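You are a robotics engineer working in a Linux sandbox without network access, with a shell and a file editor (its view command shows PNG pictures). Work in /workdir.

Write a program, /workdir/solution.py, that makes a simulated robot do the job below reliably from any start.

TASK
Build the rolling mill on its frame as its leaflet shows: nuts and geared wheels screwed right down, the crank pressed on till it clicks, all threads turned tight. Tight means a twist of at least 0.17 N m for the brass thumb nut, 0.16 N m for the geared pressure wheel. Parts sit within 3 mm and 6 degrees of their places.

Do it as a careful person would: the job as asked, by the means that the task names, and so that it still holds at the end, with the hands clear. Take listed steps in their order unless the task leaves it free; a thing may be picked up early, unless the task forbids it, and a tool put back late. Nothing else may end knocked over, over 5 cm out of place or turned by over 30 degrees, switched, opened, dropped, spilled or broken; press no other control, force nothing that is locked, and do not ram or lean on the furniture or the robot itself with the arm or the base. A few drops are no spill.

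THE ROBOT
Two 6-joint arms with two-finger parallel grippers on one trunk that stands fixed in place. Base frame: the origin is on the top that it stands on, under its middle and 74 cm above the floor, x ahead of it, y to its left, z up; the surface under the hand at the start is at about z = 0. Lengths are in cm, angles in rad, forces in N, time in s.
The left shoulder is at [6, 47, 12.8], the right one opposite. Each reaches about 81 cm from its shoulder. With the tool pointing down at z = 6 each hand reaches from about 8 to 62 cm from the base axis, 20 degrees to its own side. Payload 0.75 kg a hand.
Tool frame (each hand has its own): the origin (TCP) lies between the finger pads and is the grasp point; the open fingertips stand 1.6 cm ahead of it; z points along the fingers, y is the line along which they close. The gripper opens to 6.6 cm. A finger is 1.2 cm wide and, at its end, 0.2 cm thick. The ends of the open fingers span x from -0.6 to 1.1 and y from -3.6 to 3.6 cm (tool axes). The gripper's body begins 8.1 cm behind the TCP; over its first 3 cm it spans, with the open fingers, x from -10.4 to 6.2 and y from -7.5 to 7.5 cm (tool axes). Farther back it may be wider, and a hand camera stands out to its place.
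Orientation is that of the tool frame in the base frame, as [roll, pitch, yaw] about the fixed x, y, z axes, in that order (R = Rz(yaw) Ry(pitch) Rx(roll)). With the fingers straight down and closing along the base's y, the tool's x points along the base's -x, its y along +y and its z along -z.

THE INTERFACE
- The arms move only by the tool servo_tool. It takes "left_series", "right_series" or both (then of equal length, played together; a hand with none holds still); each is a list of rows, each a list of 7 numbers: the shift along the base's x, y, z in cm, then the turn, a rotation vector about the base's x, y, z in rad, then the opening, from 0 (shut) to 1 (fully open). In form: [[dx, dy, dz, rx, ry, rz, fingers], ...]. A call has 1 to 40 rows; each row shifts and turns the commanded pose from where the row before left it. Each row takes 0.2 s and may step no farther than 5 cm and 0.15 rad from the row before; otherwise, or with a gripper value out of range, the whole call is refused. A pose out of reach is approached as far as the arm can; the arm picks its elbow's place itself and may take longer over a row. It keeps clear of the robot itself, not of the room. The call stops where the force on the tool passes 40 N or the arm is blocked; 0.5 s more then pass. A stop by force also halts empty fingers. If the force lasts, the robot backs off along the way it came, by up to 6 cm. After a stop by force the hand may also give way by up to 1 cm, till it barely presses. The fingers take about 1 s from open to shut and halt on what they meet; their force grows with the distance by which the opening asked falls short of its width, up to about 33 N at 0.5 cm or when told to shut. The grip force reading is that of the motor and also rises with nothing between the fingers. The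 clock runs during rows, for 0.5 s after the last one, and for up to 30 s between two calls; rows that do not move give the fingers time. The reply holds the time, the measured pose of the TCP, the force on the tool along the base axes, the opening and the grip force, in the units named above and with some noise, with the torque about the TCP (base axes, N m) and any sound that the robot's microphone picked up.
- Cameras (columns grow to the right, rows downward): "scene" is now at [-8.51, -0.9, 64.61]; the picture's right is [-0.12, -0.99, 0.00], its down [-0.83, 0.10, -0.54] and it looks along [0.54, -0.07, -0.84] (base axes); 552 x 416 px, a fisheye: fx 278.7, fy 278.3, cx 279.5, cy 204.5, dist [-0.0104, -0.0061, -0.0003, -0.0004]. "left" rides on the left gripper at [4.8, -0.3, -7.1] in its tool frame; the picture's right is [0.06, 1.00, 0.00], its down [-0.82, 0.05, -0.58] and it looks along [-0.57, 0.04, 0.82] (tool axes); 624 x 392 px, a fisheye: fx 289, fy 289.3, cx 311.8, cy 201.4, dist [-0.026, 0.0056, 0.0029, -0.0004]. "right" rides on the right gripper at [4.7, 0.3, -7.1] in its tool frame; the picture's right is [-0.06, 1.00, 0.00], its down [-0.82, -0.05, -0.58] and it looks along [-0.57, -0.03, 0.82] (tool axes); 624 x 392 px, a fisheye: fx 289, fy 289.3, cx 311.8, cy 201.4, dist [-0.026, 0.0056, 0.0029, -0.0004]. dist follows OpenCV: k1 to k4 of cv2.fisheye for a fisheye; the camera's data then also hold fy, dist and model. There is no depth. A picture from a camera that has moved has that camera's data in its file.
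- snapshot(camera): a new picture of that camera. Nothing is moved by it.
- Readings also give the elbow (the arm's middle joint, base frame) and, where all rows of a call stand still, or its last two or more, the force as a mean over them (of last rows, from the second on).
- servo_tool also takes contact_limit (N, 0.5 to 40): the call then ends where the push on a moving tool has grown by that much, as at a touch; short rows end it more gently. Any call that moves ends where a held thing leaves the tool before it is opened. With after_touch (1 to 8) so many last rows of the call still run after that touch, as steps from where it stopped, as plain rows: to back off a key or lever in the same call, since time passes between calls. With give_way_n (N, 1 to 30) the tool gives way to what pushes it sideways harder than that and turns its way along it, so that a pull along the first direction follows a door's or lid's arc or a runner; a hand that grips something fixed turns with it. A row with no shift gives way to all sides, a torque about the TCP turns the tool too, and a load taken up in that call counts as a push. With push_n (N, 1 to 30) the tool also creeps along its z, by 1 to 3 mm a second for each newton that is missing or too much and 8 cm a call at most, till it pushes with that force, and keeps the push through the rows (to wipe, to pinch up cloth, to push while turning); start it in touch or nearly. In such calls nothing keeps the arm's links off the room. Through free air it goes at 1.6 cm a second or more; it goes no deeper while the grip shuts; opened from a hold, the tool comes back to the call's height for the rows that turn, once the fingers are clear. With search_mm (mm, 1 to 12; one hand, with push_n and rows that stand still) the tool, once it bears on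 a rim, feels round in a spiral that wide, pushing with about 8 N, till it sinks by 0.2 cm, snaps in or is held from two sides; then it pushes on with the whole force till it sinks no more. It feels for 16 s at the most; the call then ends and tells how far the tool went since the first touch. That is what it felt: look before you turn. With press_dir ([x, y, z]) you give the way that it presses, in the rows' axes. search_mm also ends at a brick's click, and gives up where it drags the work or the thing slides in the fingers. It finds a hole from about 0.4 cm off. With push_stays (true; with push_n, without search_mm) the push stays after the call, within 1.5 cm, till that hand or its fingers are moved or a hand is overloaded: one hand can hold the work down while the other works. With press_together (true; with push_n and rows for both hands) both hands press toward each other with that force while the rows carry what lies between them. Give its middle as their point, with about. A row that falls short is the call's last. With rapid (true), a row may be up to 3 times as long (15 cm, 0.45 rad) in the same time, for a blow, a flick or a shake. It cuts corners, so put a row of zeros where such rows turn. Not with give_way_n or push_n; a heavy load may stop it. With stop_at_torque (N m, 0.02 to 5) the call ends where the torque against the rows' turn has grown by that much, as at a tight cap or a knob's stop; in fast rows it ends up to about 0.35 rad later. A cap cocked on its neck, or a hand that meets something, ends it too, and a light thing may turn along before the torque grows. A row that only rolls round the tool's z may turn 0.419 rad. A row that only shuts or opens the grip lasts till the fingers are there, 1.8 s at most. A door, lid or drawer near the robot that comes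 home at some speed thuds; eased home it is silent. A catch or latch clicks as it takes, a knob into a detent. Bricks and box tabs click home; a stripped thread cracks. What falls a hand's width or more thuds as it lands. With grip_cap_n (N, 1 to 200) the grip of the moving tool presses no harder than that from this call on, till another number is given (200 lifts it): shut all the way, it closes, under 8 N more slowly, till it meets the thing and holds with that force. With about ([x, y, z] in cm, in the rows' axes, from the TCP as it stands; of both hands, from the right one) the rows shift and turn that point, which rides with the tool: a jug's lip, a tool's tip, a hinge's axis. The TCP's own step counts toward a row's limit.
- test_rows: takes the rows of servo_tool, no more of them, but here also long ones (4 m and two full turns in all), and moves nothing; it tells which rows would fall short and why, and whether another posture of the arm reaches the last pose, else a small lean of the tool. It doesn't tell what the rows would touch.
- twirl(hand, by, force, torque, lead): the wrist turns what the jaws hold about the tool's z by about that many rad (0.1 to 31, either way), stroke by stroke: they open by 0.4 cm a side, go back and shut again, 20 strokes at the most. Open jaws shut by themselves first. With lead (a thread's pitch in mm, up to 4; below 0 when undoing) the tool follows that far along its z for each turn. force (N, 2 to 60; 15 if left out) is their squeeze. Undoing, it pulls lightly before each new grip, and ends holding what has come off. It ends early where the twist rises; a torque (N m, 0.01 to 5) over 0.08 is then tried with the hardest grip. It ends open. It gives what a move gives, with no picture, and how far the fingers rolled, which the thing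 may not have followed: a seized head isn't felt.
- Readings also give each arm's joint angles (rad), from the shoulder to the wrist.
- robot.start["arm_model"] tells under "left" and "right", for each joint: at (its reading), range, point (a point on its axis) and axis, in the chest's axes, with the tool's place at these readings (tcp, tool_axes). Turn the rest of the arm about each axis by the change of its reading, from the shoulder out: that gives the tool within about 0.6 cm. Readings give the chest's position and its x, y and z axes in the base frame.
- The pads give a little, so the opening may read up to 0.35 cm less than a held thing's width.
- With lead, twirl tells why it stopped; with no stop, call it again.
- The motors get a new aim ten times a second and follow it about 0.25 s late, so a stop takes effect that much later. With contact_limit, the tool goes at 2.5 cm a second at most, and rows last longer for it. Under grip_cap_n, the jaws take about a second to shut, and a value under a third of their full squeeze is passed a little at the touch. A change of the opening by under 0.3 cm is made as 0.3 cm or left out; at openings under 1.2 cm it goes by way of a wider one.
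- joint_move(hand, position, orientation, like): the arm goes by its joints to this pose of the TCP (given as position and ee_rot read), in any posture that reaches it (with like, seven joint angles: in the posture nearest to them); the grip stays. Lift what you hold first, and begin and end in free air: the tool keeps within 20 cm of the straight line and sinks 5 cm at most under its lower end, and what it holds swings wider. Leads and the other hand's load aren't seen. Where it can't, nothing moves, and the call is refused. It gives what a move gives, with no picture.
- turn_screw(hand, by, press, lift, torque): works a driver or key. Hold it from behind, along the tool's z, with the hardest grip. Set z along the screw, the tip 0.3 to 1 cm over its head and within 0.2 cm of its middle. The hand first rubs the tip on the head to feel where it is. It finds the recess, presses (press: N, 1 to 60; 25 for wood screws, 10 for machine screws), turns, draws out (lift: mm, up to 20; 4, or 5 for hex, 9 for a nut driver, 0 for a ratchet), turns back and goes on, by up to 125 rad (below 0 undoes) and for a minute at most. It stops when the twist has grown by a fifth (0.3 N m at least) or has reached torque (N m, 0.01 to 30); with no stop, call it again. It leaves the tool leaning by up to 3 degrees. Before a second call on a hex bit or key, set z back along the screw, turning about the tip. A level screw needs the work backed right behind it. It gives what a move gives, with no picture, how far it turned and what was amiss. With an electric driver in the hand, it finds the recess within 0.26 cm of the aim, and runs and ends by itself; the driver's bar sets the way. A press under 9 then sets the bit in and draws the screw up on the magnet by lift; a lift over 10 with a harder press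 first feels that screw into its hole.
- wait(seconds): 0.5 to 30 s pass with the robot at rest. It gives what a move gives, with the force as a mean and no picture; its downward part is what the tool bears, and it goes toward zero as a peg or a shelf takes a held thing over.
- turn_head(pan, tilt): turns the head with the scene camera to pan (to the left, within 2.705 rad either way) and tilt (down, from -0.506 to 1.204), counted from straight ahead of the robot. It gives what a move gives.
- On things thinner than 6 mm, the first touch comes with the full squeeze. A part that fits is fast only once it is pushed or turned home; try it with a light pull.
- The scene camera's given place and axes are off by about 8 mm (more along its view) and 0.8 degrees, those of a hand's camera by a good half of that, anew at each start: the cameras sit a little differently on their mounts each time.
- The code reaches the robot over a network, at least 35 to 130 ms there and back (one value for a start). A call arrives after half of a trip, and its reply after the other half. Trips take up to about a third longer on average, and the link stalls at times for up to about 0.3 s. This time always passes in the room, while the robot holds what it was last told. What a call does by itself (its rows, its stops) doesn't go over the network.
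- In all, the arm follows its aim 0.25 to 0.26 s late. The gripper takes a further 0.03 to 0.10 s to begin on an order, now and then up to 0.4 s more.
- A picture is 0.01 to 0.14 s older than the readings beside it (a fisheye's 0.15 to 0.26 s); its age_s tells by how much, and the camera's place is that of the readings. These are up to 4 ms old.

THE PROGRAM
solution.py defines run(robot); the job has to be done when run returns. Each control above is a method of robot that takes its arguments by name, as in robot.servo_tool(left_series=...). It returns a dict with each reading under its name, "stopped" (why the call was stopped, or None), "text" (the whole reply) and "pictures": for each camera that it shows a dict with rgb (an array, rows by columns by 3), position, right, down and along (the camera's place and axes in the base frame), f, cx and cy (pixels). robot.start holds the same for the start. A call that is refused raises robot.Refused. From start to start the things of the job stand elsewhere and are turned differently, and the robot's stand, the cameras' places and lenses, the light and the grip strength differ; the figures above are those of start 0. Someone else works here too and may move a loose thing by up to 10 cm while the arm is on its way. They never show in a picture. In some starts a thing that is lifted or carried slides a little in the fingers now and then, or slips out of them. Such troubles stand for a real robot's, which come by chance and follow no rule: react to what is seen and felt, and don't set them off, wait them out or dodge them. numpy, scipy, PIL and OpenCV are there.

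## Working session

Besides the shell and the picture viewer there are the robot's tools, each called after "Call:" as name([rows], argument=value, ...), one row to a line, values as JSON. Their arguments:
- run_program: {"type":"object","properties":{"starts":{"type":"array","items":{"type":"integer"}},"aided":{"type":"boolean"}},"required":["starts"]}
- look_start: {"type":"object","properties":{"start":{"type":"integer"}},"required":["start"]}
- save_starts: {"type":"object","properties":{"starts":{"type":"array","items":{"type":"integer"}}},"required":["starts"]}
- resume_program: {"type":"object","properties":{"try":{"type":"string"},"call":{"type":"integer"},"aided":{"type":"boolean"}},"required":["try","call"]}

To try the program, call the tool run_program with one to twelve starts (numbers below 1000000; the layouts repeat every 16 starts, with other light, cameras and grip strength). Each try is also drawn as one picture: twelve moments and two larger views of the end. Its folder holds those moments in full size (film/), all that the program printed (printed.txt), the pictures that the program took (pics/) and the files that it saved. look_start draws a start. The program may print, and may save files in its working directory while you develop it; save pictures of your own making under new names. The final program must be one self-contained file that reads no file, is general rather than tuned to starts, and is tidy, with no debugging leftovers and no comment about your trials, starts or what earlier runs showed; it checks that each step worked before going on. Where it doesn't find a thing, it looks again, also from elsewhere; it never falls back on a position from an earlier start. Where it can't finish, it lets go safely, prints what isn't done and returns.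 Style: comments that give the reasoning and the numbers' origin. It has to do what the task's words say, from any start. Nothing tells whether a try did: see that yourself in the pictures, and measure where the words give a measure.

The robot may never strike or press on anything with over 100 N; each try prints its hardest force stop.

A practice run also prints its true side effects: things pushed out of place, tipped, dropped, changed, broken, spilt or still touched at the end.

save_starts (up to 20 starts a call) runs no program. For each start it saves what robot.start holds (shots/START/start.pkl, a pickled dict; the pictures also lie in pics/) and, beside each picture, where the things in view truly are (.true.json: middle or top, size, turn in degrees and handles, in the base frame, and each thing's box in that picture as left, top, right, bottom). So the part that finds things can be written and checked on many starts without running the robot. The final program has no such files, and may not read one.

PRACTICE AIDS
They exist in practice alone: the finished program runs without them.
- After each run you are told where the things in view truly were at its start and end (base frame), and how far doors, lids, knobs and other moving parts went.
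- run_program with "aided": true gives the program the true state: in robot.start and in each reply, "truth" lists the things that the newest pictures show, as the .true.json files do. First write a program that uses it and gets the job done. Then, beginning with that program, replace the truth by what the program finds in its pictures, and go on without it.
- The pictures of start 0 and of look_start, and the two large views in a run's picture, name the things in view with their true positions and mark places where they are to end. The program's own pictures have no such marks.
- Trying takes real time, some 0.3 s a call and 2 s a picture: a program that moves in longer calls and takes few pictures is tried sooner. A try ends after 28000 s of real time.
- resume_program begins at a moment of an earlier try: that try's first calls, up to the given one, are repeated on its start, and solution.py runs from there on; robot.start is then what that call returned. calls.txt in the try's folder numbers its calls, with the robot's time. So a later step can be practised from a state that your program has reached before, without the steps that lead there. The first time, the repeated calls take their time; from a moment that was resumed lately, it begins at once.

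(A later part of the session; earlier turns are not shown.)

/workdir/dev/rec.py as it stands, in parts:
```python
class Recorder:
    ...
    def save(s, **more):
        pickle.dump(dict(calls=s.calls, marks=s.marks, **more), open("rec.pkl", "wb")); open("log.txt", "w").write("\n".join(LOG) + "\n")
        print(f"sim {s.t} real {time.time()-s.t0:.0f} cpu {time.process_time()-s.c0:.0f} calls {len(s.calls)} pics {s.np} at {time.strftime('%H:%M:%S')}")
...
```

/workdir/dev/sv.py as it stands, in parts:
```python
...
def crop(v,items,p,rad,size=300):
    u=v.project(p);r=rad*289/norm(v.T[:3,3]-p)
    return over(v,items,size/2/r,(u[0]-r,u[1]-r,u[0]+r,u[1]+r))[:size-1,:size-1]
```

```bash
cd /workdir/dev; cmp ../solution.py final_v4.py && echo same; cat > t121.py <<'E'
import sys,glob
from PIL import Image, ImageDraw
rows=sys.argv[1:];w,h=390,245
W=Image.new('RGB',(w*4,h*len(rows)))
for r,run in enumerate(rows):
    fs=sorted(glob.glob(f'/workdir/runs/{run}/pics/*.png'),key=lambda f:int(f.split('/')[-1].split('_')[0]))
    for c,k in enumerate((-11,-8,-5,-2)):
        im=Image.open(fs[k]).resize((w,h));ImageDraw.Draw(im).text((2,2),run+' '+fs[k].split('/')[-1],fill=(255,0,0));W.paste(im,(c*w,r*h))
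W.save('/workdir/pics/a.png')
E
python t121.py 043_start132 043_start138 043_start142
```

```text
same
```

View /workdir/pics/a.png

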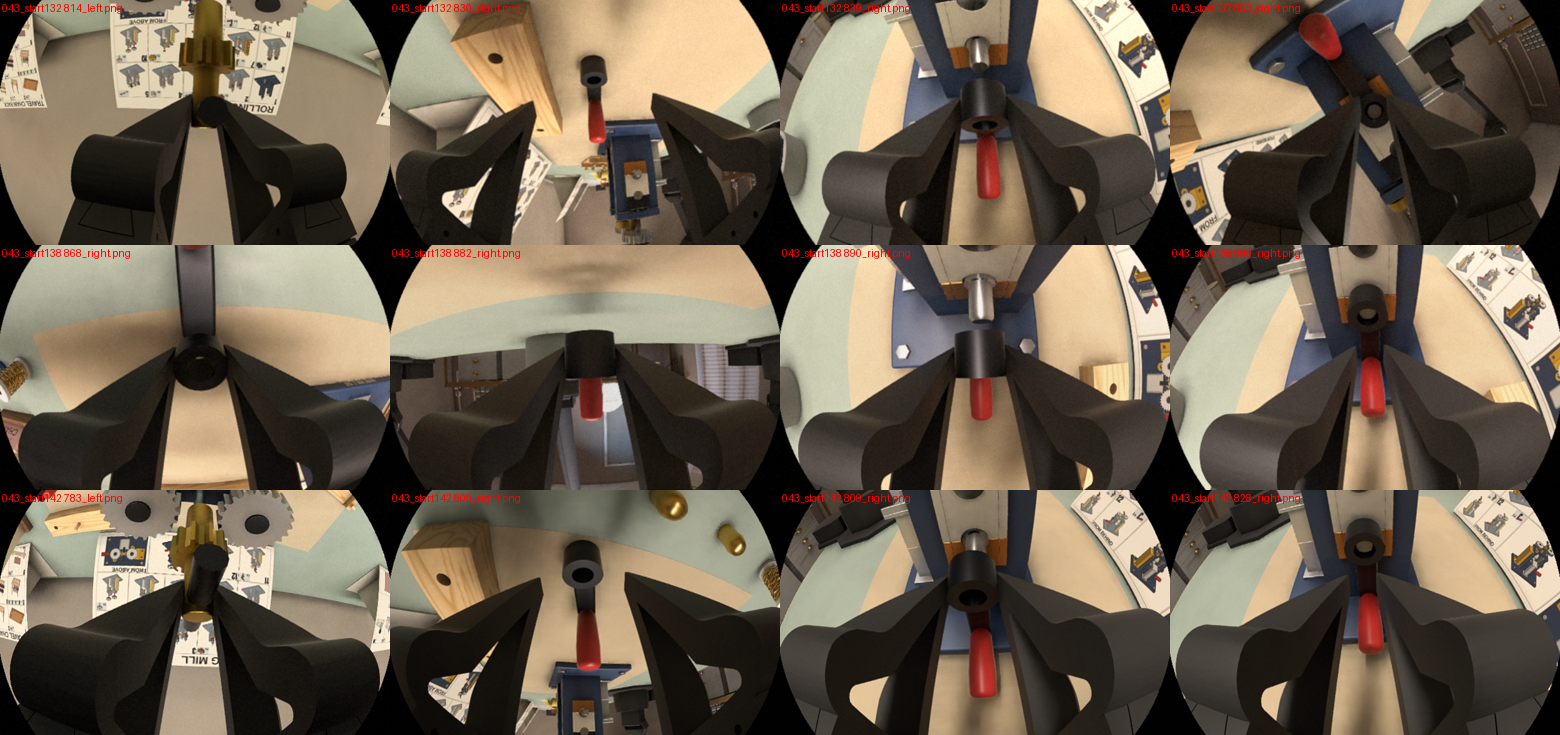

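```bash
cd /workdir/dev; grep -n "stop_at_torque" ../runs/043_start132/calls.txt | cut -c1-200 | head -2; sed -n '1,3p' ../runs/043_start132/calls.txt | cut -c1-200; grep -c snapshot ../runs/043_start132/calls.txt; ls ../runs/043_start132/pics/*.png | wc -l; ls ../runs/043_start132 ../runs/043_start132/film; ls ../runs/043_start132/pics | head -8
```

```text
1 4.0 s servo_tool
2 8.0 s servo_tool
3 8.1 s snapshot
140
143
../runs/043_start132:
calls.txt
film
film.png
pics
printed.txt
solution.py

../runs/043_start132/film:
00_0s.png
01_38s.png
02_102s.png
03_154s.png
04_218s.png
05_305s.png
06_472s.png
07_649s.png
08_802s.png
09_941s.png
10_1160s.png
11_1308s.png
000_left.json
000_left.png
000_right.json
000_right.png
000_scene.json
000_scene.png
004_right.json
004_right.png
```

```bash
cd /workdir/dev; cat > t122.py <<'E'
import sys,glob
from PIL import Image, ImageDraw
rows=sys.argv[1:];w,h=390,300
W=Image.new('RGB',(w*len(rows),h*2))
for r,run in enumerate(rows):
    fs=sorted(glob.glob(f'/workdir/runs/{run}/pics/*.png'),key=lambda f:int(f.split('/')[-1].split('_')[0]))[3:]
    n=[int(l.split()[0]) for l in open(f'/workdir/runs/{run}/calls.txt') if 'snapshot' in l]
    gaps=[i for i in range(1,len(n)) if n[i]-n[i-1]>25];print(run,len(fs),len(n),[(n[i-1],n[i]) for i in gaps])
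    for c,k in enumerate((gaps[1],gaps[3])):
        im=Image.open(fs[k]).crop((182,40,442,240) if c==0 else (117,0,507,300)).resize((w,h),Image.LANCZOS).rotate(180);ImageDraw.Draw(im).text((2,2),run+' '+fs[k].split('/')[-1],fill=(255,0,0));W.paste(im,(r*w,c*h))
W.save('/workdir/pics/a.png')
E
python t122.py 043_start132 043_start138 043_start142 044_start135
```

```text
043_start132 140 140 [(399, 488), (501, 583), (596, 656), (689, 745)]
043_start138 158 158 [(371, 462), (475, 556), (600, 661), (690, 743)]
043_start142 136 136 [(350, 430), (463, 551), (564, 619), (650, 713)]
044_start135 145 145 [(423, 502), (515, 604), (622, 675), (690, 747)]
```

View /workdir/pics/a.png

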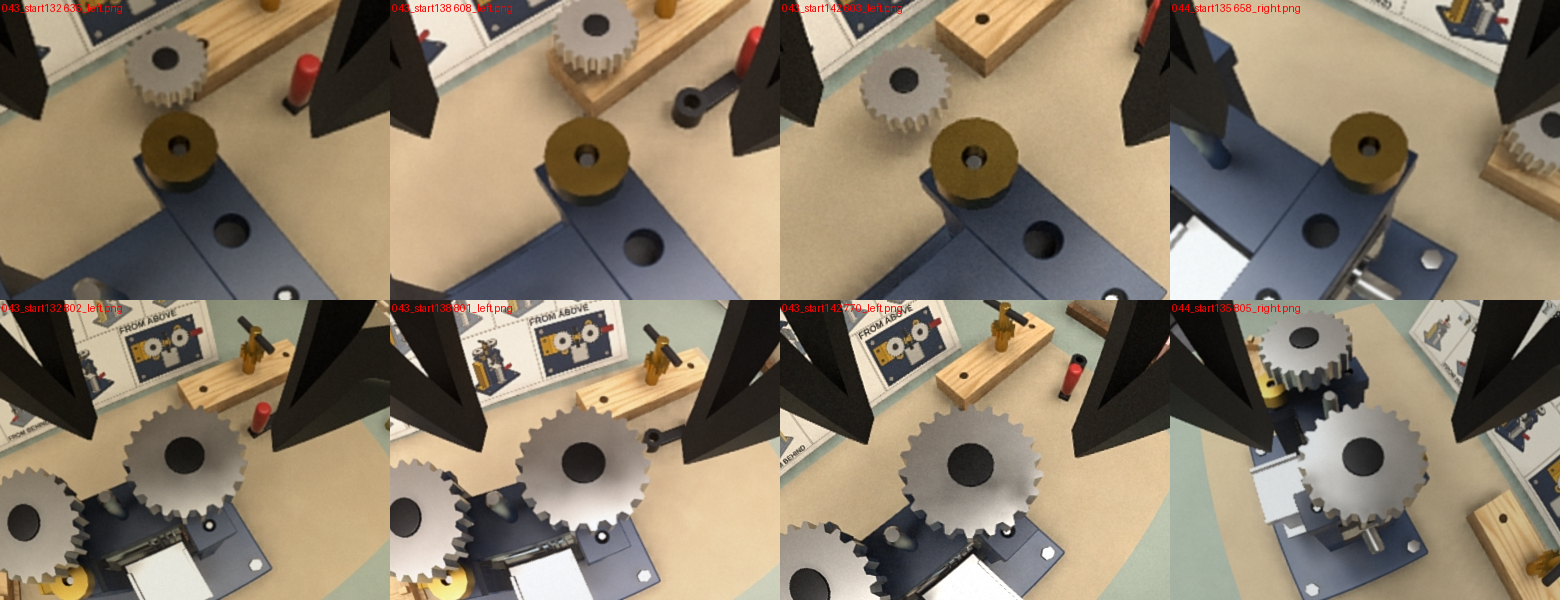

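View /workdir/runs/044_start135/film.png

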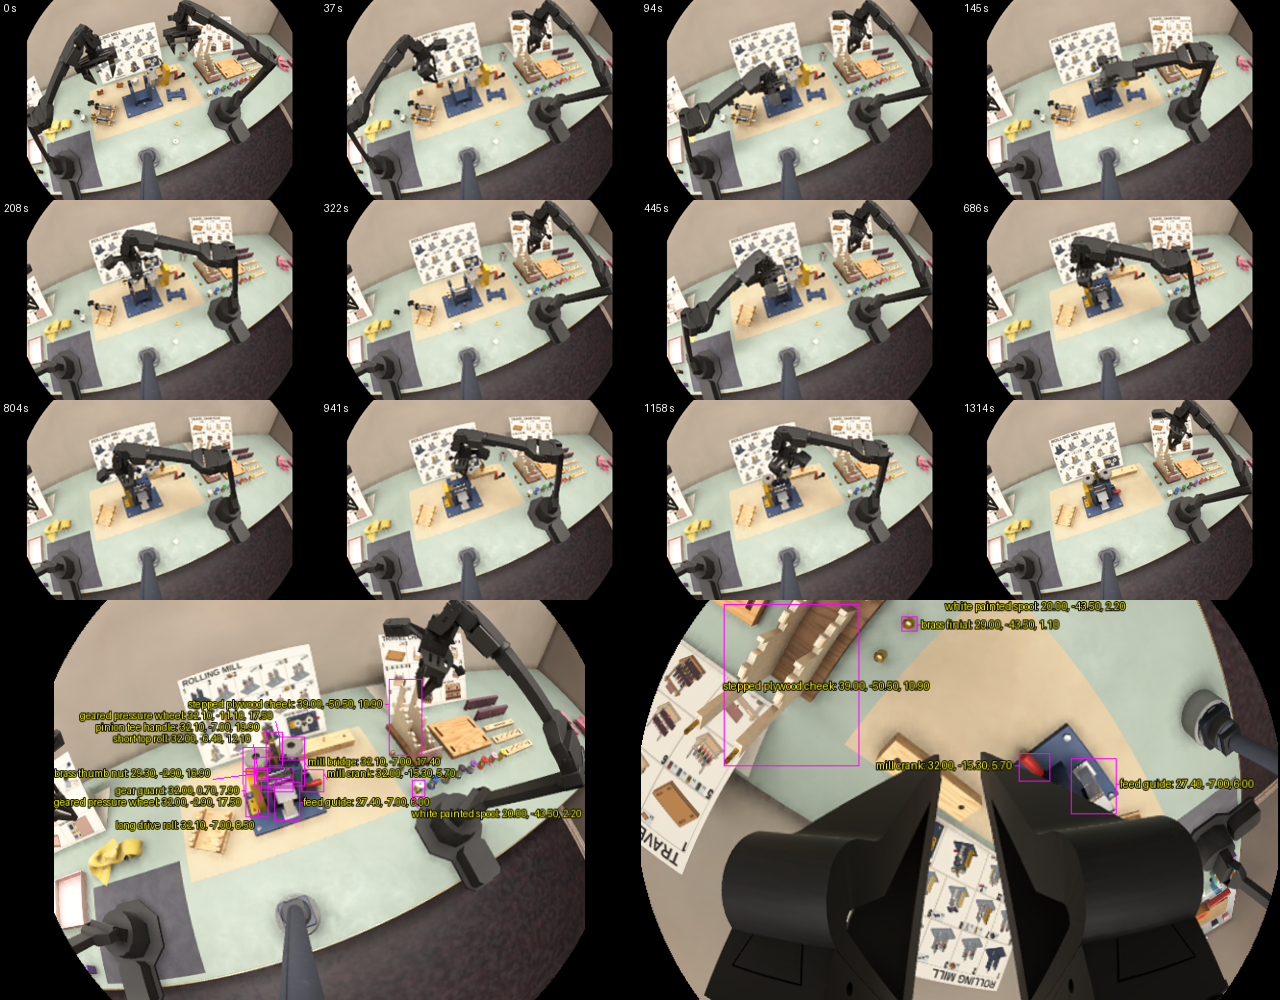

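```bash
cd /workdir; for d in runs/043_* runs/044_*; do cmp -s solution.py $d/solution.py && echo -n "same "; done; echo; grep -nE "DEV|pickle|imwrite|[^_]open\(|truth|^import|^from" solution.py; cat runs/04[34]_*/printed.txt | sed -E 's/^[a-z ]+: the [a-z]+ //' | sort | uniq -c
```

```text
same same same same same same same same same same same same same same same same 
12:import copy
13:import functools
14:import itertools
15:import math
17:import cv2
18:import numpy as np
19:from scipy.sparse.csgraph import dijkstra
20:from scipy.spatial.transform import Rotation
     16 The mill is built.
      4 has shifted too far in the fingers
      6 is not where it was
      4 slipped out of the fingers
```

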